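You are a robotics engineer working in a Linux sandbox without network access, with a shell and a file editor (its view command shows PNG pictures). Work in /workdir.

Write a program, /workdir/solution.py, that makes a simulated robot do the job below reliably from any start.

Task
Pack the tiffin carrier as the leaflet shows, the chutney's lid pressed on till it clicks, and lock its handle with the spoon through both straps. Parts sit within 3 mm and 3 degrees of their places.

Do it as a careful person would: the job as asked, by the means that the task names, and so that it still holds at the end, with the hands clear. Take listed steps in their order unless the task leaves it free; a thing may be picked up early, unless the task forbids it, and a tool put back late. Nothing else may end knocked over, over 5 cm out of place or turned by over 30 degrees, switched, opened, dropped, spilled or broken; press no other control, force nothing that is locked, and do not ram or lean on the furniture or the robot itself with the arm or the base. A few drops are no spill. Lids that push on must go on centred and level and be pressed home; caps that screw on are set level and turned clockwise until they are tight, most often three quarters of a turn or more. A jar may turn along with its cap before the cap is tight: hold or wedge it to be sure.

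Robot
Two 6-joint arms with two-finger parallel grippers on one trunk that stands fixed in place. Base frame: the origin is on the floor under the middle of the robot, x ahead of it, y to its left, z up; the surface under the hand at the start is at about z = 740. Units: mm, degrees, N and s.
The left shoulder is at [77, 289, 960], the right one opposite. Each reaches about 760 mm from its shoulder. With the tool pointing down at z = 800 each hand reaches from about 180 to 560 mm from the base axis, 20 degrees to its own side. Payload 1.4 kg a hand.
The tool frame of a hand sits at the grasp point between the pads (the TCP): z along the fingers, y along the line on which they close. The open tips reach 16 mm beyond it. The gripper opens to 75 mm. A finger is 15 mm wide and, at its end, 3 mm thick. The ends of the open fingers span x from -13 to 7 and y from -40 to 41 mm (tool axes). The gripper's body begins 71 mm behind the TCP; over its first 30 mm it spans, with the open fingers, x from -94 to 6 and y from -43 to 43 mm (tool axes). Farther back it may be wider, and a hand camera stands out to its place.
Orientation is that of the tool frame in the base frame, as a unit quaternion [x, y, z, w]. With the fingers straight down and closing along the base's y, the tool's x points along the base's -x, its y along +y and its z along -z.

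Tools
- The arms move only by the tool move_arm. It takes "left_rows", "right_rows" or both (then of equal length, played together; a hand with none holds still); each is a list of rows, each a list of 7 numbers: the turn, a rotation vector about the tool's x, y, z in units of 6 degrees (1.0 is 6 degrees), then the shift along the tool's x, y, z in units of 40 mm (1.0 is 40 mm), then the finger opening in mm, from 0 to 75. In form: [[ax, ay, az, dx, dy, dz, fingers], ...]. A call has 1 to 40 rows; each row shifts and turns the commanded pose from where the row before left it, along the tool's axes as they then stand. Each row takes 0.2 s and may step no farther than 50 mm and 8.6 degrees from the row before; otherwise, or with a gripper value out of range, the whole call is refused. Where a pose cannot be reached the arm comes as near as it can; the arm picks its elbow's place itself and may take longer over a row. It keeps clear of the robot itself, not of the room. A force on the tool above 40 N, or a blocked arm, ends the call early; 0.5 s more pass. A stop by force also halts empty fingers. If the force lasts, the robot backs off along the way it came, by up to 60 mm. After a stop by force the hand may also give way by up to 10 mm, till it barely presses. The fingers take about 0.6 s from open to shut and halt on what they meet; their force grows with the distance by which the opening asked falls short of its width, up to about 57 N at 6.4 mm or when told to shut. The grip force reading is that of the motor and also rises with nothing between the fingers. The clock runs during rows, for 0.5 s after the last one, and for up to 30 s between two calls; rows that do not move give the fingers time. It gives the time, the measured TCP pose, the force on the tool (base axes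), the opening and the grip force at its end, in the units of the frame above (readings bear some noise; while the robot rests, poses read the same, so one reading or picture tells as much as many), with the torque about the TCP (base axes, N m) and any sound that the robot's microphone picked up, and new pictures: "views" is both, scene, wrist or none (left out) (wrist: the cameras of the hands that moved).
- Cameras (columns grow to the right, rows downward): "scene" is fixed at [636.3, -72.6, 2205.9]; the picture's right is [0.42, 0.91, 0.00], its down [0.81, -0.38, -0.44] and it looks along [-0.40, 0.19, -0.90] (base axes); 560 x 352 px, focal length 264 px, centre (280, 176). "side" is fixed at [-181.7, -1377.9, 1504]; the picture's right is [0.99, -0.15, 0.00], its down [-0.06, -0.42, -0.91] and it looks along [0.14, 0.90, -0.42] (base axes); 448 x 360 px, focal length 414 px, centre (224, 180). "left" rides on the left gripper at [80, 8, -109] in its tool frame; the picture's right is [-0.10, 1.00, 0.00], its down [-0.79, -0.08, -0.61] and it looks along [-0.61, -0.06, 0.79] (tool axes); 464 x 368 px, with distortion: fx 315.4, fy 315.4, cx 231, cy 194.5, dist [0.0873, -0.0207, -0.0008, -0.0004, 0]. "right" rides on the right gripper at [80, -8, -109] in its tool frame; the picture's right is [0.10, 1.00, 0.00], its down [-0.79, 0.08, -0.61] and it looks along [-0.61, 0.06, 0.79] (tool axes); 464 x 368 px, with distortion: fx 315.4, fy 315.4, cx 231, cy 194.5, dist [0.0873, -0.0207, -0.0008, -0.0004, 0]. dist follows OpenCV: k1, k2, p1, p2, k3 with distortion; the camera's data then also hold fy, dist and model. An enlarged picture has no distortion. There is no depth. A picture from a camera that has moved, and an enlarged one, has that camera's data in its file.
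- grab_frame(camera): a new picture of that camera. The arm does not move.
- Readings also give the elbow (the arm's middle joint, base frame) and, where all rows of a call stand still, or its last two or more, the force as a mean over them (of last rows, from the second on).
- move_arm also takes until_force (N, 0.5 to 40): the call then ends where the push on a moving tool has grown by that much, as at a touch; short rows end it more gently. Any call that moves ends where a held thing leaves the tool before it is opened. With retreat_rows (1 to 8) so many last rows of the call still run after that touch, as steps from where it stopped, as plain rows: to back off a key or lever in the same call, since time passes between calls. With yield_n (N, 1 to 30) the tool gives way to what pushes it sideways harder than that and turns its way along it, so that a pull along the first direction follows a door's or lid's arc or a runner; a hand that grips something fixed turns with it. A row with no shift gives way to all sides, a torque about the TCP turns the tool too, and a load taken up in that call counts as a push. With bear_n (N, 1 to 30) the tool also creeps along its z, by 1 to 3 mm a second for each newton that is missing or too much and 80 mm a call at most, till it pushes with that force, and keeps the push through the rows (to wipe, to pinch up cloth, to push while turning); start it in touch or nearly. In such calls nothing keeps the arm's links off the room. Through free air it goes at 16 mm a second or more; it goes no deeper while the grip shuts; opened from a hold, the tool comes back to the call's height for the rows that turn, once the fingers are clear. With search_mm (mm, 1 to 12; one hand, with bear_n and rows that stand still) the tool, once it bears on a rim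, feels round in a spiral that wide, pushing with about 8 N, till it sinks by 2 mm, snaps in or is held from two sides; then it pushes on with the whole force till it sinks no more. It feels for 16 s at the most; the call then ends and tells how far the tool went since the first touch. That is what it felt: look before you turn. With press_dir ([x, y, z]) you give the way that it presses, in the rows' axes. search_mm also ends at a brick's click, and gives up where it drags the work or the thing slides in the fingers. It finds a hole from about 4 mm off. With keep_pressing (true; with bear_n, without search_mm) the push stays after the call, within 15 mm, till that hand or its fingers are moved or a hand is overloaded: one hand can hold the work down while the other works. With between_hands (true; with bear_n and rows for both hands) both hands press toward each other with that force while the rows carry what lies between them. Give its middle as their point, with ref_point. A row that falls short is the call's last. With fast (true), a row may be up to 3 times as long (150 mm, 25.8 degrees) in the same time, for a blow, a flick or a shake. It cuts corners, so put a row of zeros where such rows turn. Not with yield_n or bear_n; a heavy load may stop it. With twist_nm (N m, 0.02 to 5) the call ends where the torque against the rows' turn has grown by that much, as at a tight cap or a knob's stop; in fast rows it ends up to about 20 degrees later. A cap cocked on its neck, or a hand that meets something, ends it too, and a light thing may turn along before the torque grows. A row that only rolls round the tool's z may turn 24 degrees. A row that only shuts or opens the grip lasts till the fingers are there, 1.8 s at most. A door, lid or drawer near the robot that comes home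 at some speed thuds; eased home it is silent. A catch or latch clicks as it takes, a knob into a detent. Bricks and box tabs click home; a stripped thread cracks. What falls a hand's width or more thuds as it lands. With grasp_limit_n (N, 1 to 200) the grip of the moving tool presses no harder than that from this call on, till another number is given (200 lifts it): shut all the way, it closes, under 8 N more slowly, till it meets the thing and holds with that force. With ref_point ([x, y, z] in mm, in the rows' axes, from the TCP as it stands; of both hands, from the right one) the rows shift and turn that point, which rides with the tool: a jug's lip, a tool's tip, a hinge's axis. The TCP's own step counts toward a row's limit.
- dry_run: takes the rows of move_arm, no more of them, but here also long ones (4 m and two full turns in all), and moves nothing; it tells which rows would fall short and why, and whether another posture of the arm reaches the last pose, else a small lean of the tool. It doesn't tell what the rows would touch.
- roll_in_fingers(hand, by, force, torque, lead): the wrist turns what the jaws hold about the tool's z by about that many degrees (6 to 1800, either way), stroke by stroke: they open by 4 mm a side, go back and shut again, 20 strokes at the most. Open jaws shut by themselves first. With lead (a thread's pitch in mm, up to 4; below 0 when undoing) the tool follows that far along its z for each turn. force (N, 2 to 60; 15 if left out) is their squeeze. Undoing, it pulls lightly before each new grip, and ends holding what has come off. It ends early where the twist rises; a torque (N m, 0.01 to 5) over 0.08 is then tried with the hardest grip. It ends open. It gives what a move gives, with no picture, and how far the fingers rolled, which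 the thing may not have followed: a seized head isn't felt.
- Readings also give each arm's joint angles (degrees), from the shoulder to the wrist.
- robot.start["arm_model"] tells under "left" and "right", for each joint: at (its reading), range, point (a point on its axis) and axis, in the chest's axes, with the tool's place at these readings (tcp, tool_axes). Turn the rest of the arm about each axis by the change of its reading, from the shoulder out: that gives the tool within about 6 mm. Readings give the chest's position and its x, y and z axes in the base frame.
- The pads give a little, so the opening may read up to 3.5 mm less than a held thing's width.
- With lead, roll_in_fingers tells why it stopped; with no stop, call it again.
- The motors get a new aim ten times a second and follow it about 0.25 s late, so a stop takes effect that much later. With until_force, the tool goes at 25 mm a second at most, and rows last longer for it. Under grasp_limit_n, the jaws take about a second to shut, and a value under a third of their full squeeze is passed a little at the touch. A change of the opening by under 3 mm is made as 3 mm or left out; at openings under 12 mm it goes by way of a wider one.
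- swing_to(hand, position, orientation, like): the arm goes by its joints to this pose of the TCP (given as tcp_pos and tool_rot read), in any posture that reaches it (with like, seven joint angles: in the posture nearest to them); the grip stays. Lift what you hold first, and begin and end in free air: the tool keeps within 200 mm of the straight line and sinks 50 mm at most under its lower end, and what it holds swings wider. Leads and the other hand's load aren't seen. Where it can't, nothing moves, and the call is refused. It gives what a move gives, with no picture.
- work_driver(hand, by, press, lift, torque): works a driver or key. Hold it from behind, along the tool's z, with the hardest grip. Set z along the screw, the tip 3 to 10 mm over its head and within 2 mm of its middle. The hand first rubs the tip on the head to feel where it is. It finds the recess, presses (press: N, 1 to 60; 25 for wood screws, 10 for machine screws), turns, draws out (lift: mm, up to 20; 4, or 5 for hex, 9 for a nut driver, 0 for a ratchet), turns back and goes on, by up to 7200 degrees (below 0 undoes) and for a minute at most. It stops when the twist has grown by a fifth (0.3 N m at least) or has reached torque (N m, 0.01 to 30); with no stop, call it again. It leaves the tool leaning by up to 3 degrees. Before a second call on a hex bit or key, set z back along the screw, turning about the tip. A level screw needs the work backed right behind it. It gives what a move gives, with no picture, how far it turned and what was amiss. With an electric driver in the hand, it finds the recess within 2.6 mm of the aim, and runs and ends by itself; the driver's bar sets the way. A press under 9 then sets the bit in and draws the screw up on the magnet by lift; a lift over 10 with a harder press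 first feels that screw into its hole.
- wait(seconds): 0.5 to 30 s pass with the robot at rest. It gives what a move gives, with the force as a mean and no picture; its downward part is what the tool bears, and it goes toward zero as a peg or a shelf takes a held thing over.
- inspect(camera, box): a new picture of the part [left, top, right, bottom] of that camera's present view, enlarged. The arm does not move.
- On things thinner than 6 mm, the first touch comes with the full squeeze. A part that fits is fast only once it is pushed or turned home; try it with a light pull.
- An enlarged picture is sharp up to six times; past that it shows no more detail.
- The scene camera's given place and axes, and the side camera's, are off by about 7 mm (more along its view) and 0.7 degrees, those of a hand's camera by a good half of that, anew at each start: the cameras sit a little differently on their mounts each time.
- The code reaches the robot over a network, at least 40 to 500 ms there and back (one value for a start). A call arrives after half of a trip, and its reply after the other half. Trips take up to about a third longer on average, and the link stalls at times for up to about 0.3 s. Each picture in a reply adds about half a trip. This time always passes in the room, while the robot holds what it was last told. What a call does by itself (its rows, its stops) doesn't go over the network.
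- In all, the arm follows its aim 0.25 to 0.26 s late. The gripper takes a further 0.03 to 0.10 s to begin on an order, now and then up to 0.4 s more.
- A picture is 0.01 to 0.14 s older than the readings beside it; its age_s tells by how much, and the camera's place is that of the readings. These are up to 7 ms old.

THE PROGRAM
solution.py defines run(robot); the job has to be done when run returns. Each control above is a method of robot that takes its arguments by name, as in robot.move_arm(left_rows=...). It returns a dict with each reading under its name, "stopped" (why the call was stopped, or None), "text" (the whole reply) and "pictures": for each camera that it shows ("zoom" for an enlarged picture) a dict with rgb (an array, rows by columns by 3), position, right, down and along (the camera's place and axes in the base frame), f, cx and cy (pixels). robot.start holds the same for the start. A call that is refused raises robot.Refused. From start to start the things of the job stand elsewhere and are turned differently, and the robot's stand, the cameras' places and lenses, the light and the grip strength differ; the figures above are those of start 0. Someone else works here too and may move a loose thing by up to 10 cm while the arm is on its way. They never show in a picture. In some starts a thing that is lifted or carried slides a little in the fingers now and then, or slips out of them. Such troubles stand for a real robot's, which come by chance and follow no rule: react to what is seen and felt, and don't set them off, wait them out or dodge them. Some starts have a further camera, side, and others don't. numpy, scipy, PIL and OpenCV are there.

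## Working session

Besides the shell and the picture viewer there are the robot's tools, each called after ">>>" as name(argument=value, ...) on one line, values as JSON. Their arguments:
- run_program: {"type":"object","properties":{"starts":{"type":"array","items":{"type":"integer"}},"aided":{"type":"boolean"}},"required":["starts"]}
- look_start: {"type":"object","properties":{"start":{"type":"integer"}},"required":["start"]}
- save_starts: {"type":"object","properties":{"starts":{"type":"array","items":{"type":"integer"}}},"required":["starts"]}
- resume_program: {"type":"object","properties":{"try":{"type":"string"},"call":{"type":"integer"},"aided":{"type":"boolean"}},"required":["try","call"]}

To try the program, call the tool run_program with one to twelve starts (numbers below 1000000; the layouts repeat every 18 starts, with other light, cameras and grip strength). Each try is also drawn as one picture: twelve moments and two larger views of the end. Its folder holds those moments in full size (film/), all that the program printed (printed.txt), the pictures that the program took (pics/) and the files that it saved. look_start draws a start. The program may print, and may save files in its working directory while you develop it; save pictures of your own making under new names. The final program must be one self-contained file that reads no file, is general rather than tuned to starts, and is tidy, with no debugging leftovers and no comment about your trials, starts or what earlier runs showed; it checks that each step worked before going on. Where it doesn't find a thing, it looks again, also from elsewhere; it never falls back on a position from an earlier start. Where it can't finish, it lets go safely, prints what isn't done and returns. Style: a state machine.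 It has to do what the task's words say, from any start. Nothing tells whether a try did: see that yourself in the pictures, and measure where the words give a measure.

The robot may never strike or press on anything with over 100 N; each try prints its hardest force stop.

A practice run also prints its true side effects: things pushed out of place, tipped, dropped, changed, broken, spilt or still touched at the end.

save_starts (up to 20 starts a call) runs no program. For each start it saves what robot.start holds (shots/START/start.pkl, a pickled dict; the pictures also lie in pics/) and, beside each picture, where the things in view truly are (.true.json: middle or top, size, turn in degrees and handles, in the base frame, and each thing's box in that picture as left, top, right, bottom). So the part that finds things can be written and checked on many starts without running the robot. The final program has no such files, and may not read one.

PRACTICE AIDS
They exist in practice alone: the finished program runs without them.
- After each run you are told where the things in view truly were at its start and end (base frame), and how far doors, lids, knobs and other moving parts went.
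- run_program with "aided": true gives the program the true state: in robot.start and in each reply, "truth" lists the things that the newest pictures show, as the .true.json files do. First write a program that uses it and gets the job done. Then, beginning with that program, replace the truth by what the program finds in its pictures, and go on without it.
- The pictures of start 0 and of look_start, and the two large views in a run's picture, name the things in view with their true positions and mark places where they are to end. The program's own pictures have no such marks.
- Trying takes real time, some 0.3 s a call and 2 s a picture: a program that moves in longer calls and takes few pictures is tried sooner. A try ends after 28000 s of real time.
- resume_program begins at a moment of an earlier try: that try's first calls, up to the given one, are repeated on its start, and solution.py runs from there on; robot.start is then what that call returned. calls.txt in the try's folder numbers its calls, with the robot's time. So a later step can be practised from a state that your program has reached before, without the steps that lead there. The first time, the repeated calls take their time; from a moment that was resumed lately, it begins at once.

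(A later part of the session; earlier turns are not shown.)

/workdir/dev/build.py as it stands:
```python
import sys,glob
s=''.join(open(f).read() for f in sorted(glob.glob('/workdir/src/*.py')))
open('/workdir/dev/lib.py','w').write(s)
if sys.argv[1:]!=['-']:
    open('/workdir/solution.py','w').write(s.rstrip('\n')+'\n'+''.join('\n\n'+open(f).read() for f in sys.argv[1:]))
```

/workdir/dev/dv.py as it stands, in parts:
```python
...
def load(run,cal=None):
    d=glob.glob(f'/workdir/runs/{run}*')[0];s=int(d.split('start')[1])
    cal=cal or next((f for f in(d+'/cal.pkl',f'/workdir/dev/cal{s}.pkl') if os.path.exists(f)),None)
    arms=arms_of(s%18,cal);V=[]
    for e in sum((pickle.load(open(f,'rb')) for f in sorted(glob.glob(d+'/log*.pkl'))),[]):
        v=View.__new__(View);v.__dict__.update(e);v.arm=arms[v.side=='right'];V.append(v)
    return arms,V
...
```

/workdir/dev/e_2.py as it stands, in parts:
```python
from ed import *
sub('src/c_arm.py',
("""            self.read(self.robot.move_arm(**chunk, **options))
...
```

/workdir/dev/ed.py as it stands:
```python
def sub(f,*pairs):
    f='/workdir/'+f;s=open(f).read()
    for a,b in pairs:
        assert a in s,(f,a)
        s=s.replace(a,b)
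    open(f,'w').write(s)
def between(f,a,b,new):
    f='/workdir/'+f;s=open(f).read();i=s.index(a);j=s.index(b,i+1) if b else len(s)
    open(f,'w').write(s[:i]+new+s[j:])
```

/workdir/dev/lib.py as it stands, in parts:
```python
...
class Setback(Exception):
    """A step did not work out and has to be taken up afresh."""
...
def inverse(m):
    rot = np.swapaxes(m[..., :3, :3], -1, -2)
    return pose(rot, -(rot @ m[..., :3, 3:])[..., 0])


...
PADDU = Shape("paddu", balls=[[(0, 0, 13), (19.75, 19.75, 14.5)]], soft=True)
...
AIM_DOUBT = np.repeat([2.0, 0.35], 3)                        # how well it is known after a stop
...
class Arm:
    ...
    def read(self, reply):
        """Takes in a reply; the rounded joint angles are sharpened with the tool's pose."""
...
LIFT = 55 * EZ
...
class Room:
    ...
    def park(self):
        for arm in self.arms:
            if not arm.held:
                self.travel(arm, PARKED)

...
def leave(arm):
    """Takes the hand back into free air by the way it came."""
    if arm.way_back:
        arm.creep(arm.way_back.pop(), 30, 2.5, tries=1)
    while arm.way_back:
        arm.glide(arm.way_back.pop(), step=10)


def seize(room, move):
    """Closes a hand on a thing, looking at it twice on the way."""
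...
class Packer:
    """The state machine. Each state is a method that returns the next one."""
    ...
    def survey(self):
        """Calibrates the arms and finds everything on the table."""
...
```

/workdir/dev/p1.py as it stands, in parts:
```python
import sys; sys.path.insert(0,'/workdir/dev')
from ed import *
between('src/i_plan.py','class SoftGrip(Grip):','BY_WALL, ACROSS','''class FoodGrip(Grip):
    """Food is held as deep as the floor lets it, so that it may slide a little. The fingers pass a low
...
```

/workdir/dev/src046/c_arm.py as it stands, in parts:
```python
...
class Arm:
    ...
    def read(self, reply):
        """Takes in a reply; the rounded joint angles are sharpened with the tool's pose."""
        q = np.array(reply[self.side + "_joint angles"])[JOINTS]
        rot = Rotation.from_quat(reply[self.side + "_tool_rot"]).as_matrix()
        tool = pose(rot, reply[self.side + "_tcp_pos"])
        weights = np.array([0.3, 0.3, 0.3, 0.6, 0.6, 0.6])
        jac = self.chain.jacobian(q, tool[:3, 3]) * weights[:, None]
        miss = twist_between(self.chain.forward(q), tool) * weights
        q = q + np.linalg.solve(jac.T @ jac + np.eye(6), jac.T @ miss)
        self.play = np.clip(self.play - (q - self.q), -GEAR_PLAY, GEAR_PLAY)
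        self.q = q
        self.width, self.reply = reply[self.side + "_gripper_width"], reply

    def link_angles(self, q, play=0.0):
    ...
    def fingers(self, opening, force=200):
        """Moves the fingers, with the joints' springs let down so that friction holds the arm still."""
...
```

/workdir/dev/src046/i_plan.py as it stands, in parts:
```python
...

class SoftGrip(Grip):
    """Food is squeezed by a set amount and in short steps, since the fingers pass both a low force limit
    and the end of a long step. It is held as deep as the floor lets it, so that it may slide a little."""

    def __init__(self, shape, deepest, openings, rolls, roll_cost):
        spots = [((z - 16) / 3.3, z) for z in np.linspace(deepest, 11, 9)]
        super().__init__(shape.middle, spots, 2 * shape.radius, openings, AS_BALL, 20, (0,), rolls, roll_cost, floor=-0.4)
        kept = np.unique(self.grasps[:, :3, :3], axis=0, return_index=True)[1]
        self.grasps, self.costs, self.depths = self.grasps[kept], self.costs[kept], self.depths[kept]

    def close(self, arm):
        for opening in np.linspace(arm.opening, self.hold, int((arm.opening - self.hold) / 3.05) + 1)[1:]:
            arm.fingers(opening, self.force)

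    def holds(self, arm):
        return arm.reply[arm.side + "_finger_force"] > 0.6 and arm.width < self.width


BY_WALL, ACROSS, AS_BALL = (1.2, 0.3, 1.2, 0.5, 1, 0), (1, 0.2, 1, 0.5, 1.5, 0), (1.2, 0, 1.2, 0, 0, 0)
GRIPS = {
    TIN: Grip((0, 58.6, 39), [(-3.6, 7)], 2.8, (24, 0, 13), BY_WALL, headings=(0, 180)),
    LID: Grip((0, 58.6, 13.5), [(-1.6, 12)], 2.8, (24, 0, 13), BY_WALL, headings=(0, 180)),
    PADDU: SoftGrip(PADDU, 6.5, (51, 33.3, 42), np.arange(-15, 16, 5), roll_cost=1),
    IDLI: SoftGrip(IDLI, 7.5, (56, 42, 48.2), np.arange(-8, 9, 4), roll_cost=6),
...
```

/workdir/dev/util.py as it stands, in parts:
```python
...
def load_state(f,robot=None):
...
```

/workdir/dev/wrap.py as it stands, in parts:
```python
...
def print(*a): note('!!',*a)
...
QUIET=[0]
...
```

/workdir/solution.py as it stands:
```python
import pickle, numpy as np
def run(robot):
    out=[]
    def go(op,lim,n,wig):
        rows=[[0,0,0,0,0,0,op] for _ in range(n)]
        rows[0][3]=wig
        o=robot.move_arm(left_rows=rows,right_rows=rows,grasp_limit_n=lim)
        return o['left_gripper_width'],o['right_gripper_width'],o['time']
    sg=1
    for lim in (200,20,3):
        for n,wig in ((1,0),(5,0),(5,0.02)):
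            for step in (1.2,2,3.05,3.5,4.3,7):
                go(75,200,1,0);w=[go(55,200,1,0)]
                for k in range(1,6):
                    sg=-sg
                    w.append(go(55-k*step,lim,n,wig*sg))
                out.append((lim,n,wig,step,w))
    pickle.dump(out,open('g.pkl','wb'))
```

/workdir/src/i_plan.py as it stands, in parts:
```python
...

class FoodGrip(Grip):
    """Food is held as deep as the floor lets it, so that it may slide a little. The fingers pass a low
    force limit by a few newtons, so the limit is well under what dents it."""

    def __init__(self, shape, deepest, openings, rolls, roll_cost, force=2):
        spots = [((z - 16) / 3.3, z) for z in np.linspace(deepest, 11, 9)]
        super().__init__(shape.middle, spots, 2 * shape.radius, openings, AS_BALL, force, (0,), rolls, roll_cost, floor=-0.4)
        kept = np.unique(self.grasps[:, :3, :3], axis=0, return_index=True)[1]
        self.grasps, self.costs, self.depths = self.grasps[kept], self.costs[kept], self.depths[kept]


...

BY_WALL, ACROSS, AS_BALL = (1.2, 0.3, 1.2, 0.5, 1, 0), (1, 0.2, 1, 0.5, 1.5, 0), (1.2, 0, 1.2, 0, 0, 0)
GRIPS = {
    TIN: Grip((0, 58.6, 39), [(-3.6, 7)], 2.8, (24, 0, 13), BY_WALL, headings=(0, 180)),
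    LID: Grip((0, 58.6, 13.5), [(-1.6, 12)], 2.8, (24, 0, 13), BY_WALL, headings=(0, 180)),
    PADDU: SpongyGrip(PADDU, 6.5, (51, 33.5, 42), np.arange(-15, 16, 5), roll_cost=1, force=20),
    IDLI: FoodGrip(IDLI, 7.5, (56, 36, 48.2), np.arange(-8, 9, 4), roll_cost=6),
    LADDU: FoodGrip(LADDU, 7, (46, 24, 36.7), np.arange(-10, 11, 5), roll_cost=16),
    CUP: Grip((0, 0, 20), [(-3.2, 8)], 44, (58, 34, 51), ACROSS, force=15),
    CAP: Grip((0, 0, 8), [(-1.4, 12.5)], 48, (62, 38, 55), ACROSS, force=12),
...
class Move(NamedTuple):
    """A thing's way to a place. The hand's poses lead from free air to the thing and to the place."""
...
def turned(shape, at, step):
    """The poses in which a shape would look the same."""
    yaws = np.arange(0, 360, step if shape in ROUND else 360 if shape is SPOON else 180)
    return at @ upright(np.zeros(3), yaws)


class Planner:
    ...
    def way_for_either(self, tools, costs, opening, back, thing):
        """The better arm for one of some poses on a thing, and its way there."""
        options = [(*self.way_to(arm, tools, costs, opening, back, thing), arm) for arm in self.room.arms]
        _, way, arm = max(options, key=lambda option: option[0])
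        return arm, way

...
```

>>> resume_program(try="047_start63", call=1)

```text
start 63: the program ran to its end; ended at 519 s after 378 calls; force stops 0; side effects: none; picture: runs/048_start63/film.png
truly, at the start (base frame, mm): carrier frame middle [498.0, -6.0, 824.0], turned 88.0 degrees; tiffin tin middle [286.0, 159.0, 763.0], turned 90.0 degrees; tiffin tin middle [271.0, 311.0, 763.0], turned 88.0 degrees; tiffin tin middle [443.0, 345.0, 763.0], turned 65.0 degrees; shallow tiffin lid middle [454.0, 155.0, 748.0], turned 83.0 degrees; fried paddu dumpling middle [475.0, -271.0, 757.0], turned 145.0 degrees; fried paddu dumpling middle [360.0, -336.0, 757.0], turned -145.0 degrees; fried paddu dumpling middle [282.0, -378.0, 755.0], turned 160.0 degrees; fried paddu dumpling middle [337.0, -115.0, 757.0], turned -172.0 degrees; small idli middle [351.0, -239.0, 754.0], turned 60.0 degrees; small idli middle [653.0, -350.0, 750.0], turned 77.0 degrees; small idli middle [365.0, -24.0, 750.0], turned 62.0 degrees; boondi laddu middle [632.0, -282.0, 755.0], turned 87.0 degrees; boondi laddu middle [427.0, -366.0, 759.0], turned 78.0 degrees; chutney cup middle [274.0, 55.0, 754.0], turned -175.0 degrees; carrier handle middle [563.0, 220.0, 763.0], turned -90.0 degrees
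truly, at the end (base frame, mm): carrier frame middle [498.0, -6.0, 824.0], turned 88.0 degrees; tiffin tin middle [286.0, 159.0, 763.0], turned 90.0 degrees; tiffin tin middle [271.0, 311.0, 763.0], turned 88.0 degrees; tiffin tin middle [443.0, 345.0, 763.0], turned 65.0 degrees; shallow tiffin lid middle [454.0, 155.0, 748.0], turned 83.0 degrees; fried paddu dumpling middle [475.0, -271.0, 757.0], turned 145.0 degrees; fried paddu dumpling middle [360.0, -336.0, 757.0], turned -145.0 degrees; fried paddu dumpling middle [282.0, -378.0, 755.0], turned 160.0 degrees; fried paddu dumpling middle [337.0, -115.0, 757.0], turned -172.0 degrees; small idli middle [351.0, -239.0, 754.0], turned 60.0 degrees; small idli middle [653.0, -350.0, 750.0], turned 77.0 degrees; small idli middle [365.0, -24.0, 750.0], turned 62.0 degrees; boondi laddu middle [632.0, -282.0, 755.0], turned 87.0 degrees; boondi laddu middle [427.0, -366.0, 759.0], turned 78.0 degrees; chutney cup middle [274.0, 55.0, 754.0], turned -175.0 degrees; carrier handle middle [563.0, 220.0, 763.0], turned -90.0 degrees
```

```bash
cd /workdir && python3 - <<'E'
import pickle,numpy as np
for lim,n,wig,step,w in pickle.load(open('runs/048_start63/g.pkl','rb')):
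    w=np.array(w);e=w[:,:2]-(55-step*np.arange(6))[:,None]
    print(lim,n,wig,step,' '.join('%+.1f'%x for x in e[:,0]),'|',' '.join('%+.1f'%x for x in e[:,1]),'t%.1f'%np.diff(w[:,2]).mean())
E
```

```text
200 1 0 1.2 +0.0 +1.2 -0.7 +0.5 -1.2 +0.0 | +0.0 +1.2 -0.7 +0.5 -1.2 +0.0 t0.9
200 1 0 2 +0.0 -1.1 +0.9 +0.0 -0.9 +1.1 | +0.0 -1.1 +0.9 +0.0 -0.9 +1.1 t1.1
200 1 0 3.05 +0.0 -0.1 +0.1 +0.2 +0.2 +0.2 | +0.0 -0.1 +0.1 +0.2 +0.2 +0.2 t1.3
200 1 0 3.5 +0.0 +0.4 +0.0 -0.5 +0.0 +0.4 | +0.0 +0.4 +0.0 -0.5 +0.0 +0.4 t1.1
200 1 0 4.3 +0.0 +0.3 -0.3 -0.1 +0.1 +0.5 | +0.0 +0.3 -0.3 -0.1 +0.1 +0.5 t1.1
200 1 0 7 +0.0 +0.0 +0.0 +0.0 +0.0 +0.0 | +0.0 +0.0 +0.0 +0.0 +0.0 +0.0 t1.0
200 5 0 1.2 +0.0 +1.2 -0.7 +0.5 +1.7 +0.0 | +0.0 +1.2 -0.7 +0.5 -1.2 +0.0 t1.6
200 5 0 2 +0.0 -1.1 +0.9 +0.0 -0.9 +1.1 | +0.0 -1.1 +0.9 +0.0 -0.9 +1.1 t1.6
200 5 0 3.05 +0.0 -0.1 +0.1 +0.2 +0.2 +0.2 | +0.0 -0.1 +0.1 +0.2 +0.2 +0.2 t1.6
200 5 0 3.5 +0.0 +0.4 +0.0 +0.4 +0.0 +0.4 | +0.0 +0.4 +0.0 -0.5 +0.0 +0.4 t1.6
200 5 0 4.3 +0.0 +0.3 -0.3 -0.1 +0.1 +0.5 | +0.0 +0.3 -0.3 -0.1 +0.1 +0.5 t1.6
200 5 0 7 +0.0 +0.0 +0.0 +0.0 +0.0 +0.0 | +0.0 +0.0 +0.0 +0.0 +0.0 +0.0 t1.8
200 5 0.02 1.2 +0.0 +1.2 -0.7 +0.5 -1.2 +0.0 | -0.4 +0.8 -0.9 +0.3 +1.5 -0.4 t1.6
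200 5 0.02 2 +0.0 -1.1 +0.9 +0.0 -0.9 +1.1 | -0.4 +1.6 -0.5 +1.5 -0.4 +1.6 t1.6
200 5 0.02 3.05 +0.0 -0.1 +0.1 +0.2 +0.2 +0.2 | -0.4 -0.2 -0.3 -0.2 -0.2 -0.1 t1.6
200 5 0.02 3.5 +0.0 +0.4 +0.0 -0.5 +0.0 +0.4 | -0.4 +0.2 -0.4 +0.2 -0.4 +0.2 t1.6
200 5 0.02 4.3 +0.0 +0.3 -0.3 -0.1 +0.1 +0.5 | -0.4 -0.2 +0.2 -0.5 -0.1 +0.1 t1.8
200 5 0.02 7 -0.3 -0.3 -0.3 -0.3 -0.3 -0.3 | +0.0 +0.0 +0.0 +0.0 +0.0 +0.0 t1.8
20 1 0 1.2 +0.0 +1.2 -0.7 +0.5 -1.2 +0.0 | +0.0 +1.2 -0.7 +0.5 -1.2 +0.0 t0.8
20 1 0 2 +0.0 -1.1 +0.9 +0.0 -0.9 +1.1 | +0.0 -1.1 +0.9 +0.0 -0.9 +1.1 t1.1
20 1 0 3.05 +0.0 -0.1 +0.1 +0.2 +0.2 +0.2 | +0.0 -0.1 +0.1 +0.2 +0.2 +0.2 t1.2
20 1 0 3.5 +0.0 +0.4 +0.0 -0.5 +0.0 +0.4 | +0.0 +0.4 +0.0 -0.5 +0.0 +0.4 t1.2
20 1 0 4.3 +0.0 -0.2 +0.1 +1.4 +0.1 +1.5 | +0.0 +1.2 -0.3 -0.1 +0.1 +1.5 t1.2
20 1 0 7 +0.0 -0.1 -0.1 -0.1 +0.2 +0.2 | +0.0 +0.0 -0.1 -0.3 -0.3 -0.3 t1.0
20 5 0 1.2 +0.0 +1.2 -0.7 +0.5 -1.2 +0.0 | -0.3 +0.9 -0.9 +0.3 +1.5 -0.3 t1.6
20 5 0 2 +0.0 -1.1 +0.9 +0.0 -0.9 +1.1 | -0.3 +1.7 -0.3 +1.7 -0.2 +1.8 t1.6
20 5 0 3.05 +0.0 -0.1 +0.1 +0.2 +0.2 +0.2 | -0.3 -0.2 -0.2 -0.2 -0.1 +0.0 t1.6
20 5 0 3.5 +0.0 +0.4 +0.0 -0.5 +0.0 +0.4 | -0.3 +0.2 -0.3 +0.2 -0.3 +0.2 t1.6
20 5 0 4.3 +0.0 +1.2 -0.3 -0.1 +0.1 +1.5 | -0.3 +0.0 +1.3 -0.2 +0.1 +1.4 t1.7
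20 5 0 7 +0.0 +0.0 +0.0 +0.0 +0.0 +0.0 | -0.1 -0.3 -0.3 -0.1 -0.1 -0.1 t1.8
20 5 0.02 1.2 +0.0 +1.2 -0.7 +0.5 +1.7 +0.0 | +0.0 +1.2 -0.7 +0.5 -1.2 +0.0 t1.6
20 5 0.02 2 +0.0 -1.1 +0.9 +0.0 -0.9 +1.1 | +0.0 -1.1 +0.9 +0.0 -0.9 +1.1 t1.6
20 5 0.02 3.05 +0.0 -0.1 +0.1 +0.2 +0.2 +0.2 | +0.0 -0.1 +0.1 +0.2 +0.2 +0.2 t1.6
20 5 0.02 3.5 +0.0 +0.4 +0.0 +0.4 +0.0 +0.4 | +0.0 +0.4 +0.0 -0.5 +0.0 +0.4 t1.6
20 5 0.02 4.3 +0.0 +0.3 +1.6 -0.1 +0.1 +1.5 | +0.0 +1.2 -0.3 -0.1 +0.1 +1.5 t1.8
20 5 0.02 7 +0.0 +0.2 +0.2 +0.2 +0.2 +0.2 | +0.0 +0.2 +0.2 +0.2 +0.2 +0.2 t2.0
3 1 0 1.2 -0.1 -1.9 -0.7 +0.5 -2.3 -1.1 | +0.0 -1.9 -0.7 +0.5 -1.2 +0.0 t1.0
3 1 0 2 -0.1 -1.1 +0.9 -0.1 -1.1 +0.9 | +0.0 -1.1 +0.9 +0.0 -0.9 +1.1 t1.1
3 1 0 3.05 -0.1 -0.1 +0.0 +0.0 +0.0 +0.1 | +0.0 -1.0 -1.9 -1.9 -1.6 -1.6 t1.1
3 1 0 3.5 -0.1 -0.5 -0.1 +0.4 +0.9 -1.7 | +0.0 +0.4 +1.0 -1.5 -1.9 +0.0 t1.0
3 1 0 4.3 -0.1 -1.8 -0.6 +0.7 -0.8 -0.5 | +0.0 -1.7 -0.3 +0.9 -0.8 +0.5 t1.2
3 1 0 7 +0.0 +1.0 -1.0 +0.0 +0.0 +0.0 | +0.0 +0.9 -1.1 +0.2 -1.9 -1.0 t1.0
3 5 0 1.2 +0.0 -1.9 -0.7 +0.5 -1.2 +0.0 | +0.0 -1.9 -0.7 +0.5 -1.2 +0.0 t1.6
3 5 0 2 +0.0 +1.0 +0.0 -1.0 +1.0 -0.1 | +0.0 -1.1 +0.9 +0.0 -0.9 +1.1 t1.7
3 5 0 3.05 +0.0 -0.1 +0.1 -1.0 -0.8 -0.6 | +0.0 -0.1 +0.1 +0.2 +0.2 +0.2 t1.6
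3 5 0 3.5 +0.0 +0.4 +1.0 -1.5 -1.0 -0.5 | +0.0 +0.4 +1.0 -1.5 -1.0 -1.5 t1.6
3 5 0 4.3 +0.0 -1.7 -0.3 +0.9 -0.8 +0.5 | +0.0 -1.7 -0.3 +0.9 -0.7 +0.7 t1.7
3 5 0 7 +0.0 +1.0 -1.0 +0.0 +0.0 +0.0 | -0.3 +1.0 -0.8 +0.2 +0.2 +1.1 t1.9
3 5 0.02 1.2 +0.0 -1.9 -0.7 +0.5 +0.8 -1.0 | +0.0 -1.9 -0.7 +0.5 -1.2 +0.0 t1.6
3 5 0.02 2 +0.0 -1.1 +0.9 -1.0 +1.0 -0.1 | +0.0 +1.0 +0.0 +1.0 +0.0 +1.1 t1.6
3 5 0.02 3.05 +0.0 -1.0 +1.2 +1.1 -1.6 -1.6 | +0.0 -1.0 -0.9 -1.0 -1.8 -1.9 t1.9
3 5 0.02 3.5 +0.0 +0.4 +1.0 +0.4 +1.0 -1.5 | +0.0 +0.4 +1.0 -1.5 -1.0 -0.5 t1.6
3 5 0.02 4.3 +0.0 -1.7 -0.3 +0.9 -0.8 +0.4 | +0.0 -1.7 -1.5 -0.1 -1.8 -1.4 t1.7
3 5 0.02 7 +0.0 +1.1 -0.5 -0.5 +0.4 -1.7 | +0.0 +1.0 -1.1 -1.1 -0.3 +0.9 t1.9
```

```bash
cd /workdir && cat > dev/p2.py <<'E'
import sys; sys.path.insert(0,'/workdir/dev')
from ed import *
between('src/i_plan.py','class FoodGrip(Grip):','BY_WALL, ACROSS','''class SoftGrip(Grip):
    """Food is held as deep as the floor lets it, so that it may slide a little."""

    def __init__(self, shape, deepest, openings, rolls, roll_cost):
        spots = [((z - 16) / 3.3, z) for z in np.linspace(deepest, 11, 9)]
        super().__init__(shape.middle, spots, 2 * shape.radius, openings, AS_BALL, rolls=rolls, roll_cost=roll_cost, floor=-0.4)
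        kept = np.unique(self.grasps[:, :3, :3], axis=0, return_index=True)[1]
        self.grasps, self.costs, self.depths = self.grasps[kept], self.costs[kept], self.depths[kept]

    def close(self, arm):
        """The fingers would pass a low force limit, so they shut a millimetre further at a time until they
        squeeze lightly. So small a step is only to be had by way of a wider opening."""
        for opening in range(self.hold, self.hold - 5, -1):
            arm.fingers(max(opening + 4, min(arm.opening, opening + 6)))
            arm.fingers(opening)
            if arm.squeeze > 2.4:
                break

    def holds(self, arm):
        return arm.squeeze > 0.6 and arm.width < self.width


''')
between('src/i_plan.py','    PADDU: SpongyGrip','    CUP: Grip','''    PADDU: SoftGrip(PADDU, 6.5, (51, 35, 42), np.arange(-15, 16, 5), roll_cost=1),
    IDLI: SoftGrip(IDLI, 7.5, (56, 44, 48), np.arange(-8, 9, 4), roll_cost=6),
    LADDU: SoftGrip(LADDU, 7, (46, 33, 37), np.arange(-10, 11, 5), roll_cost=16),
''')
sub('src/c_arm.py',('''        self.width, self.reply = reply[self.side + "_gripper_width"], reply
''','''        self.width, self.squeeze, self.reply = reply[self.side + "_gripper_width"], reply[self.side + "_finger_force"], reply
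'''))
E
python3 dev/p2.py && cat > dev/x1.py <<'E'
def run(robot):
    import json,glob
    cfg=json.load(open('/workdir/dev/cfg.json'))
    p,name=load_state(sorted(glob.glob('/workdir/runs/%s*/state%04d*'%tuple(cfg['resume'])),key=os.path.getmtime)[-1],robot);CALL0[0]=cfg['resume'][1]
    f=open('grip.txt','w');old=SoftGrip.close
    def close(g,arm):
        out=[]
        for k in range(3):
            old(g,arm);out.append('%.1f/%.1f'%(arm.width,arm.squeeze));op=int(arm.opening)
            if k<2: arm.fingers(g.approach)
        out.append('|');last=0
        for o in range(op-1,op-9,-1):
            for k in range(2): arm.fingers(o+4);arm.fingers(o)
            out.append('%d:%.1f/%.1f'%(o,arm.width,arm.squeeze))
            if arm.squeeze<last-1.5: break
            last=arm.squeeze
        f.write(' '.join(out)+'\n');f.flush();raise Setback('done')
    SoftGrip.close=close
    for t in [t for t in p.room.things if t.shape.soft]:
        g=GRIPS[t.shape];tools=turned(t.shape,t.pose,20)@g.grasps[:,None]
        arm,way=p.planner.way_for_either(tools,g.costs[:,None],g.approach,LIFT,t)
        if not way: continue
        f.write(t.shape.name+' ')
        with suppress(Setback): seize(p.room,Move(arm,t,g,g.approach,inverse(t.pose)@way[-1],way,way,0))
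        arm.fingers(g.approach)
        with suppress(Setback): leave(arm);p.room.park()
E
ls runs/047_start63 | grep state | head -4
```

```text
state0000_survey.pkl
state0103_choose.pkl
state0103_fetch.pkl
state0103_orient.pkl
```

```bash
cd /workdir && sed -i 's/arm.fingers(max(opening + 4, min(arm.opening, opening + 6)))/arm.fingers(opening + 4)/' src/i_plan.py && echo '{"resume":["047_start63",103]}' > dev/cfg.json && python3 dev/build.py dev/util.py dev/x1.py dev/wrap.py && python3 -m py_compile solution.py; awk '$1>=940 && $1<=1030' runs/047_start57/trace.txt | cut -c1-150
```

```text
941 F183 tin [187] [480.4 -60.8 826.9] d [0.2 -0.5 -1 0 0 -0.] sup 0.97 seen 0.68 [0.2 0.3 0.4 0 0 0.]
941 F184 tin [188] [481.1 -59.8 827.3] d [0.9 0.5 -0.6 0 0 0.] sup 0.96 seen 0.63 [0.3 0.1 0.4 0 0 0.]
941 F185 laddu [187, 188] [461 -30.2 904.8] d [0 1.8 0.1 0 0 -0.] sup 1.00 seen 1.47 [0.2 0.1 0.1 0 0 0.]
945 settle r [462.7 -39.6 914.6] [0.1 0.3 1.8 0.1 -0.2 0.4] F [0.4 0.6 -0.5]
947 settle r [462.8 -39.4 897.4] [-0.3 -0.6 -1 -0.5 -0.1 -0.] F [-1.4 -0.9 -0.6]
948 settle r [462.8 -39.5 878.4] [0.1 0.1 0.1 -0.2 0 0.1] F [0.4 1.1 0.9]
951 settle r [462.7 -39.6 859.4] [-0.3 0 -0.4 0 0.2 0.1] F [0.2 -1.1 -2.5]
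951 settle r [462.7 -39.6 859.4] [-0.3 0 -0.4 0 0.2 0.1] F [0.2 -1.1 -2.5]
951 -- release 162 452
952 fingers r (36.7,) 36.4 0.0
953 settle r [462.2 -39.7 879.] [0 -0.5 -1.4 -0.1 0.2 -0.] F [-0.8 -0.3 -1.7]
954 settle r [462.4 -39.6 899.9] [0.5 0.8 1.9 0.2 -0.3 0.1] F [1 0.6 -0.5]
955 settle r [462.5 -39.6 920.8] [0.1 -0.3 -1 0.1 0 -0.] F [-3 -0.3 -2.7]
957 fingers r (75,) 75.1 0.0
957 -- choose 162 452
957 -- check 162 452
961 F186 tin [189] [480.5 -60.6 825.7] d [0.3 -0.3 -2.2 0 0 -0.] sup 0.97 seen 0.69 [0.1 0.2 0.3 0 0 0.]
961 F187 tin [190] [481.3 -61.3 825.3] d [0.8 -0.7 -0.5 0 0 -0.] sup 0.97 seen 0.74 [0.2 0.1 0.2 0 0 0.]
961 F188 laddu [189, 190] [459.5 -31.4 831.4] d [-1.2 0.5 0.6 0 0 0.] sup 1.00 seen 1.56 [0.1 0.1 0.2 0 0 0.]
961 F189 laddu [189, 190] [452.8 -78.4 831.3] d [0.3 -0.1 0.9 0 0 0.] sup 1.00 seen 1.50 [0.1 0.1 0.1 0 0 0.]
961 F190 chutney cup [189, 190] [498.3 -63.7 830.6] d [0 -0.5 0.9 0 0.2 0.] sup 0.91 seen 1.58 [0.1 0.1 0.1 0.4 0.4 0.]
961 == PLACED [-0.2 -1.6 0.6] t0.0 
961 -- choose 165 452
962 !! Setback: the chutney lid is not where it was
962 -- recover 172 452
962 -- choose 172 452
962 -- search 172 452
968 F191 chutney lid [191, 192, 193] [640 -74.3 738.4] d [1 2.3 -3.6 0 0 -0.] sup 0.95 seen 2.27 [0.2 0.2 0.2 0 0 0.]
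968 F192 chutney lid [193, 191, 192] [562.4 -127.7 853.4] d [7.3 -3 3.3 0 0 -0.] sup 0.36 seen 1.29 [0.4 0.5 0.5 0 0 0.]
968 F193 chutney lid [192, 193, 191] [605.7 13.5 856.7] d [5.7 -5.9 6.6 0 0 -0.] sup 0.31 seen 0.88 [0.3 0.4 0.5 0 0 0.]
968 -- review 176 452
1024 F194 lid [198, 196, 195, 197, 201, 212] [500.1 132.8 740.3] d [-0.1 0.6 0.2 0 0 0.] sup 0.90 seen 4.57 [0.6 0.4 0.6 0 0 0.]
1024 F195 handle [205, 199, 216, 196, 195, 204] [660.9 200.8 738.8] d [0.3 0.5 0 0 0 -0.] sup 0.99 seen 4.88 [0.6 0.4 0.7 0 0 0.6]
1024 F196 spoon rest [219, 216, 209, 210, 218, 208] [655.6 -242.4 740.5] d [0.2 -0.3 -1 0 0 -0.2] sup 0.98 seen 4.90 [0.7 0.4 0.7 0 0 0.6]
1024 F197 spoon [219, 216, 209, 210, 218, 208] [658.8 -232.1 754.3] d [0.1 0.2 -0.4 0 0 0.1] sup 0.99 seen 4.77 [0.7 0.8 0.8 0 0 0.3]
1024 F198 chutney lid [216, 219, 199, 197, 218, 209] [640.3 -75.5 738.7] d [0.2 -1.1 0.2 0 0 0.] sup 0.96 seen 4.08 [0.6 0.4 0.6 0 0 0.]
1024 -- choose 183 452
1024 !! Setback: the chutney lid is not where it was
1024 -- recover 188 452
1024 -- choose 188 452
1024 -- search 188 452
1030 F199 chutney lid [221, 220, 222] [640.8 -74.6 738.4] d [1.3 -1.4 -3.6 0 0 -0.] sup 0.98 seen 2.26 [0.2 0.2 0.2 0 0 0.]
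1030 F200 chutney lid [220, 222, 221] [585.3 40.8 848.1] d [-0.2 6.1 -2 0 0 0.] sup 0.19 seen 1.55 [0.5 0.4 0.3 0 0 0.]
1030 F201 chutney lid [221, 222, 220] [560.1 -166.8 853.1] d [7.6 -3.6 3 0 0 -0.] sup 0.42 seen 0.74 [0.5 0.5 0.6 0 0 0.]
1030 -- review 192 452
```

>>> resume_program(try="047_start63", call=103)

```text
start 63: the program ran to its end; ended at 1055 s after 499 calls; force stops 0; side effects: tf paddu0 broken; tf paddu1 broken; tf paddu2 broken; tf paddu3 broken; tf idli1 broken; tf idli2 broken; picture: runs/049_start63/film.png
truly, at the start (base frame, mm): carrier frame middle [498.0, -6.0, 824.0], turned 88.0 degrees; tiffin tin middle [286.0, 159.0, 763.0], turned 90.0 degrees; tiffin tin middle [271.0, 311.0, 763.0], turned 88.0 degrees; tiffin tin middle [443.0, 345.0, 763.0], turned 65.0 degrees; shallow tiffin lid middle [454.0, 155.0, 748.0], turned 83.0 degrees; fried paddu dumpling middle [475.0, -271.0, 757.0], turned 145.0 degrees; fried paddu dumpling middle [360.0, -336.0, 757.0], turned -145.0 degrees; fried paddu dumpling middle [282.0, -378.0, 755.0], turned 160.0 degrees; fried paddu dumpling middle [337.0, -115.0, 757.0], turned -172.0 degrees; small idli middle [351.0, -239.0, 754.0], turned 60.0 degrees; small idli middle [653.0, -350.0, 750.0], turned 77.0 degrees; small idli middle [365.0, -24.0, 750.0], turned 62.0 degrees; boondi laddu middle [632.0, -282.0, 755.0], turned 87.0 degrees; boondi laddu middle [427.0, -366.0, 759.0], turned 78.0 degrees; chutney cup middle [274.0, 55.0, 754.0], turned -175.0 degrees; carrier handle middle [563.0, 220.0, 763.0], turned -90.0 degrees
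truly, at the end (base frame, mm): carrier frame middle [498.0, -6.0, 824.0], turned 88.0 degrees; tiffin tin middle [286.0, 159.0, 763.0], turned 90.0 degrees; tiffin tin middle [271.0, 311.0, 763.0], turned 88.0 degrees; tiffin tin middle [443.0, 345.0, 763.0], turned 65.0 degrees; shallow tiffin lid middle [454.0, 155.0, 748.0], turned 83.0 degrees; fried paddu dumpling middle [475.0, -271.0, 757.0], turned 144.0 degrees; fried paddu dumpling middle [360.0, -337.0, 757.0], turned -143.0 degrees; fried paddu dumpling middle [283.0, -378.0, 755.0], turned 161.0 degrees; fried paddu dumpling middle [338.0, -114.0, 757.0], turned -173.0 degrees; small idli middle [350.0, -239.0, 754.0], turned 60.0 degrees; small idli middle [654.0, -347.0, 750.0], turned 75.0 degrees; small idli middle [364.0, -25.0, 750.0], turned 63.0 degrees; boondi laddu middle [643.0, -285.0, 755.0], turned 96.0 degrees; boondi laddu middle [427.0, -367.0, 759.0], turned 78.0 degrees; chutney cup middle [274.0, 55.0, 754.0], turned -175.0 degrees; carrier handle middle [563.0, 220.0, 763.0], turned -90.0 degrees
```

```bash
cd /workdir && cat runs/049_start63/grip.txt; grep -c 'left the tool' runs/049_start63/trace.txt; grep 'fingers' runs/049_start63/trace.txt | head -12 | cut -c1-60; grep -n "laddu" runs/049_start63/trace.txt | cut -c1-140
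```

```text
paddu 34.9/3.3 35.4/2.9 35.0/3.0 | 34:34.0/4.6 33:33.0/5.4 32:32.3/7.4 31:32.1/8.2 30:30.2/5.1
paddu 35.4/2.7 34.0/4.1 34.7/3.0 | 34:34.4/3.5 33:32.9/5.6 32:32.3/6.4 31:31.9/7.6 30:30.2/4.8
paddu 32.5/2.8 31.4/1.6 31.4/2.1 | 30:30.0/4.0 29:29.1/4.5 28:28.3/5.6 27:27.4/7.7 26:26.5/7.2 25:26.2/9.2 24:25.6/10.5 23:25.2/12.6
paddu 31.6/3.2 30.9/4.1 32.5/2.6 | 31:31.2/3.9 30:30.7/4.4 29:29.4/7.4 28:28.1/5.2
laddu 31.2/8.3 31.4/8.0 31.4/6.8 | 31:30.5/0.0 30:30.0/1.1 29:28.3/7.3 28:28.4/0.9
laddu 31.4/7.5 31.2/7.0 30.9/6.8 | 31:31.5/4.5 30:31.1/5.7 29:30.7/9.9 28:30.0/16.6 27:29.5/18.0 26:28.8/18.0 25:28.0/22.3 24:27.3/23.6
idli 42.4/6.6 42.7/6.2 43.5/2.9 | 42:42.0/0.8 41:40.3/6.8 40:40.3/1.3
idli 42.4/6.3 42.1/6.7 41.9/6.5 | 42:42.4/4.7 41:42.0/5.7 40:41.3/9.6 39:41.3/9.7 38:40.6/17.0 37:40.5/22.1 36:37.7/13.8
idli 44.2/3.1 43.3/6.6 42.6/10.4 | 43:43.5/5.3 42:43.3/6.3 41:42.7/9.8 40:42.1/13.8 39:41.4/20.7 38:41.0/21.5 37:40.0/21.4 36:39.8/23.2
38
104 fingers r (51,) 51.0 0.1
111 fingers r (39,) 39.1 0.6
113 fingers r (35,) 34.9 3.3
114 fingers r (51,) 50.8 0.1
115 fingers r (39,) 38.8 0.4
116 fingers r (35,) 35.4 2.9
117 fingers r (51,) 51.4 0.0
118 fingers r (39,) 39.8 0.0
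120 fingers r (35,) 35.0 3.0
121 fingers r (38,) 38.1 0.0
123 fingers r (34,) 34.0 4.4
124 fingers r (38,) 38.1 1.0
230:344 F8 laddu [8] [429.3 -364.5 743.6] d [0.1 -0.8 0.9 0 0 0.] sup 1.00 seen 1.00 [0.3 0.1 0.5 0 0 0.]
232:346 F9 laddu [9] [429.2 -364.4 744.3] d [-0.2 0.1 0.6 0 0 0.] sup 1.00 seen 1.00 [0.4 0.1 0.5 0 0 0.]
274:389 F10 laddu [10] [632.5 -279.4 739.6] d [-1.1 -1.8 0 0 0 0.] sup 1.00 seen 1.00 [0.3 0.5 0.4 0 0 0.]
276:391 F11 laddu [11] [632.9 -279.1 739.3] d [-0.4 -1.1 0.7 0 0 0.] sup 1.00 seen 1.00 [0.3 0.6 0.3 0 0 0.]
```

```bash
cd /workdir && python3 - <<'E'
import pickle,numpy as np
C=pickle.load(open('runs/049_start63/calls.pkl','rb'))
line=[]
for i,(n,k,o) in enumerate(C):
    if n!='move_arm': 
        if line: print(' '.join(line[:22]));line=[]
        continue
    s='left' if 'left_rows' in k else 'right'
    if 'grasp_limit_n' in k: line.append('%s%.0f>%.1f/%.1f%s'%('' if line else '@%d '%(i+104),k[s+'_rows'][0][6],o[s+'_gripper_width'],o[s+'_finger_force'],'!'+o['stopped'][15] if o['stopped'] else ''))
E
grep -n "F[0-9]* paddu" runs/049_start63/trace.txt | cut -c1-130
```

```text
@104 51>51.0/0.1
@111 39>39.1/0.6 35>34.9/3.9!4 35>34.9/3.3 51>50.8/0.1 39>38.8/0.4 35>35.4/2.9 51>51.4/0.0 39>39.8/0.0 35>35.0/3.3!3 35>35.0/3.0 38>38.1/0.0 34>34.0/5.1!3 34>34.0/4.4 38>38.1/1.0 34>34.0/4.7!3 34>34.0/4.6 37>37.2/1.4 33>33.3/5.6 37>37.0/1.8 33>33.0/6.6!3 33>33.0/5.4 36>36.4/2.2
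@155 39>39.3/0.2 35>35.4/2.7 51>51.4/0.0 39>39.3/0.2 35>34.0/3.9!3 35>34.0/4.1 51>51.0/0.0 39>39.1/0.2 35>34.7/3.3!3 35>34.7/3.0 38>37.8/1.0 34>33.6/4.1!3 34>33.7/4.9 38>37.8/1.1 34>34.4/3.5 37>36.8/1.3 33>33.6/4.5 37>37.0/1.3 33>32.9/6.1!3 33>32.9/5.6 36>36.3/1.9 32>32.3/6.4
@203 39>39.3/0.0 35>35.6/0.4!4 35>35.1/0.6 38>38.1/0.0 34>33.5/0.2!3 34>33.7/1.3 37>36.8/0.0 33>33.0/1.5!5 33>33.0/1.2 36>36.1/0.0 32>32.5/2.8 51>50.5/0.0 39>38.5/0.0 35>34.7/1.0 38>37.7/0.1 34>33.9/1.3!4 34>33.9/1.1 37>37.0/0.1 33>33.2/1.3 36>36.3/0.0 32>31.8/0.1!5 32>32.1/1.4
@287 39>39.2/0.1 35>32.6/4.7!4 35>35.4/0.8 38>38.4/0.1 34>32.6/2.3!3 34>32.6/2.3 37>36.5/0.1 33>32.9/2.1!4 33>33.0/2.1 36>36.0/0.2 32>31.6/3.3!3 32>31.6/3.2 51>50.7/0.0 39>38.6/0.1 35>34.9/0.6 38>37.8/0.0 34>34.0/1.0!4 34>34.0/1.1 37>37.0/0.1 33>33.3/1.0 36>36.3/0.0 32>30.9/4.3!3
@349 37>37.1/0.0 33>33.2/0.9 36>36.3/0.0 32>31.2/8.1!2 32>31.2/8.3 46>46.2/0.0 37>37.2/0.1 33>33.3/0.8 36>36.3/0.2 32>31.4/8.0 46>46.3/0.1 37>37.2/0.0 33>33.5/0.1 36>36.4/0.1 32>31.4/6.9!3 32>31.4/6.8 35>35.4/0.0 31>30.5/0.0!4 31>30.5/0.1 35>35.6/0.1 31>30.5/0.0 34>33.5/0.1
@397 37>37.4/0.1 33>33.5/0.1 36>36.4/0.0 32>31.4/7.5 46>46.3/0.0 37>37.2/0.0 33>33.3/0.4 36>36.3/0.1 32>31.2/7.0 46>46.2/0.0 37>37.2/0.1 33>33.2/0.1 36>36.3/0.2 32>30.9/6.8 35>35.0/0.0 31>31.6/3.6 35>34.7/0.0 31>31.5/4.5 34>34.4/0.1 30>30.9/6.7 34>33.9/0.0 30>31.1/5.7
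@458 48>48.3/0.1 44>44.4/0.5 47>47.5/0.0 43>42.4/6.8!4 43>42.4/6.6 56>56.4/0.1 48>48.4/0.0 44>42.7/6.2 56>55.7/0.0 48>47.7/0.1 44>44.0/1.8 47>47.0/0.1 43>43.5/2.9 46>46.5/0.1 42>42.3/7.7 46>46.3/0.0 42>41.7/2.8!3 42>42.0/0.8 45>44.9/0.1 41>41.4/2.7 45>45.5/0.1 41>40.3/6.8
@502 48>48.3/0.0 44>44.4/0.4 47>47.5/0.1 43>42.4/6.9!3 43>42.4/6.3 56>56.3/0.1 48>48.3/0.1 44>44.4/0.7 47>47.5/0.0 43>42.1/6.7 56>56.1/0.0 48>48.2/0.1 44>44.2/0.0 47>47.2/0.0 43>41.9/6.5 46>45.9/0.1 42>42.6/3.4 46>45.6/0.0 42>42.4/4.7 45>45.4/0.0 41>41.9/6.6 45>44.8/0.0
2:106 F0 paddu [0] [363.4 -335.8 743.6] d [1.4 -1.4 0.5 0 0 0.] sup 0.98 seen 1.00 [0.2 0.3 0.5 0 0 0.]
4:108 F1 paddu [1] [363.4 -335.2 743.6] d [0 0.5 0 0 0 -0.] sup 1.00 seen 1.00 [0.2 0.3 0.5 0 0 0.]
45:150 F2 paddu [2] [286 -375.7 741.5] d [1.7 0.3 0.6 0 0 -0.] sup 0.88 seen 1.00 [0.2 0.3 0.5 0 0 0.]
47:152 F3 paddu [3] [285.9 -376 742.] d [-0.1 -0.3 0.5 0 0 -0.] sup 0.86 seen 1.00 [0.2 0.4 0.5 0 0 0.]
87:193 F4 paddu [4] [477.8 -268.4 742.9] d [0.9 -0.7 0.5 0 0 0.] sup 1.00 seen 1.00 [0.4 0.1 0.5 0 0 0.]
89:197 F5 paddu [5] [477.4 -268.5 743.2] d [-0.3 -0.1 0.3 0 0 0.] sup 1.00 seen 1.00 [0.4 0.1 0.5 0 0 0.]
169:281 F6 paddu [6] [338.2 -113.4 744.] d [0.6 -0.5 0.5 0 0 0.] sup 1.00 seen 1.00 [0.3 0.2 0.5 0 0 0.]
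171:283 F7 paddu [7] [338.2 -113.3 744.2] d [0 0.1 0.2 0 0 0.] sup 1.00 seen 1.00 [0.3 0.3 0.5 0 0 0.]
```

```bash
cd /workdir && cat > dev/x2.py <<'E'
def run(robot):
    p=Packer(robot);QUIET[0]=1;p.survey();QUIET[0]=0
    f=open('grip.txt','w')
    s=next(i for i,s in enumerate((0,1,2,4,5,9)) if pickle.load(open(f'/workdir/shots/{s}/start.pkl','rb'))['left_tcp_pos']==robot.start['left_tcp_pos'])
    METH=[('step',200),('step',20),('step',2),(26,2),(0,2),(0,1)]
    M=[METH[(4*s+i)%6] for i in range(4)]
    def go(arm,op,lim,n=3,wig=0):
        rows=[[0,0,0,0,0,wig*(-1)**i,op] for i in range(n)]
        o=robot.move_arm(**{arm.side+'_rows':rows},grasp_limit_n=lim);arm.read(o);arm.opening=op
        if o['stopped']: arm.aim=arm.q.copy()
        return '%.1f/%.1f%s'%(arm.width,arm.squeeze,'!'*bool(o['stopped']))
    def close(g,arm):
        kind,lim=M.pop(0);f.write('# %s %s\n'%(kind,lim));arm.fingers(45)
        if kind=='step':
            last=0
            for t in range(36,29,-1):
                out=[];F=[]
                for k in range(12):
                    go(arm,t+9,200,1);go(arm,t+6,lim,1);go(arm,t+3,lim,1);out.append(go(arm,t,lim,3));F.append(arm.squeeze+.8*(arm.width-t))
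                f.write('%d: '%t+' '.join(out)+'\n');f.flush()
                if np.mean(F[-3:])<last-.7: break
                last=np.mean(F[-6:])
        else:
            out=[]
            for k in range(48):
                go(arm,42+k%3,200,1);a=go(arm,kind,lim,5);go(arm,kind,lim,16,.002);out.append(a+'>'+go(arm,kind,lim,16,.002))
            f.write(' '.join(out)+'\n');f.flush()
        arm.doubt[:6,:6]+=np.diag(AIM_DOUBT**2);raise Setback('done')
    SoftGrip.close=close
    for t in [t for t in p.room.things if t.shape is PADDU]:
        g=GRIPS[t.shape];tools=turned(t.shape,t.pose,20)@g.grasps[:,None]
        arm,way=p.planner.way_for_either(tools,g.costs[:,None],g.approach,LIFT,t)
        if not way: continue
        with suppress(Setback): seize(p.room,Move(arm,t,g,g.approach,inverse(t.pose)@way[-1],way,way,0))
        arm.fingers(g.approach)
        with suppress(Setback): leave(arm);p.room.park()
E
python3 dev/build.py dev/util.py dev/x2.py dev/wrap.py && python3 -m py_compile solution.py
```

```text
(no output)
```

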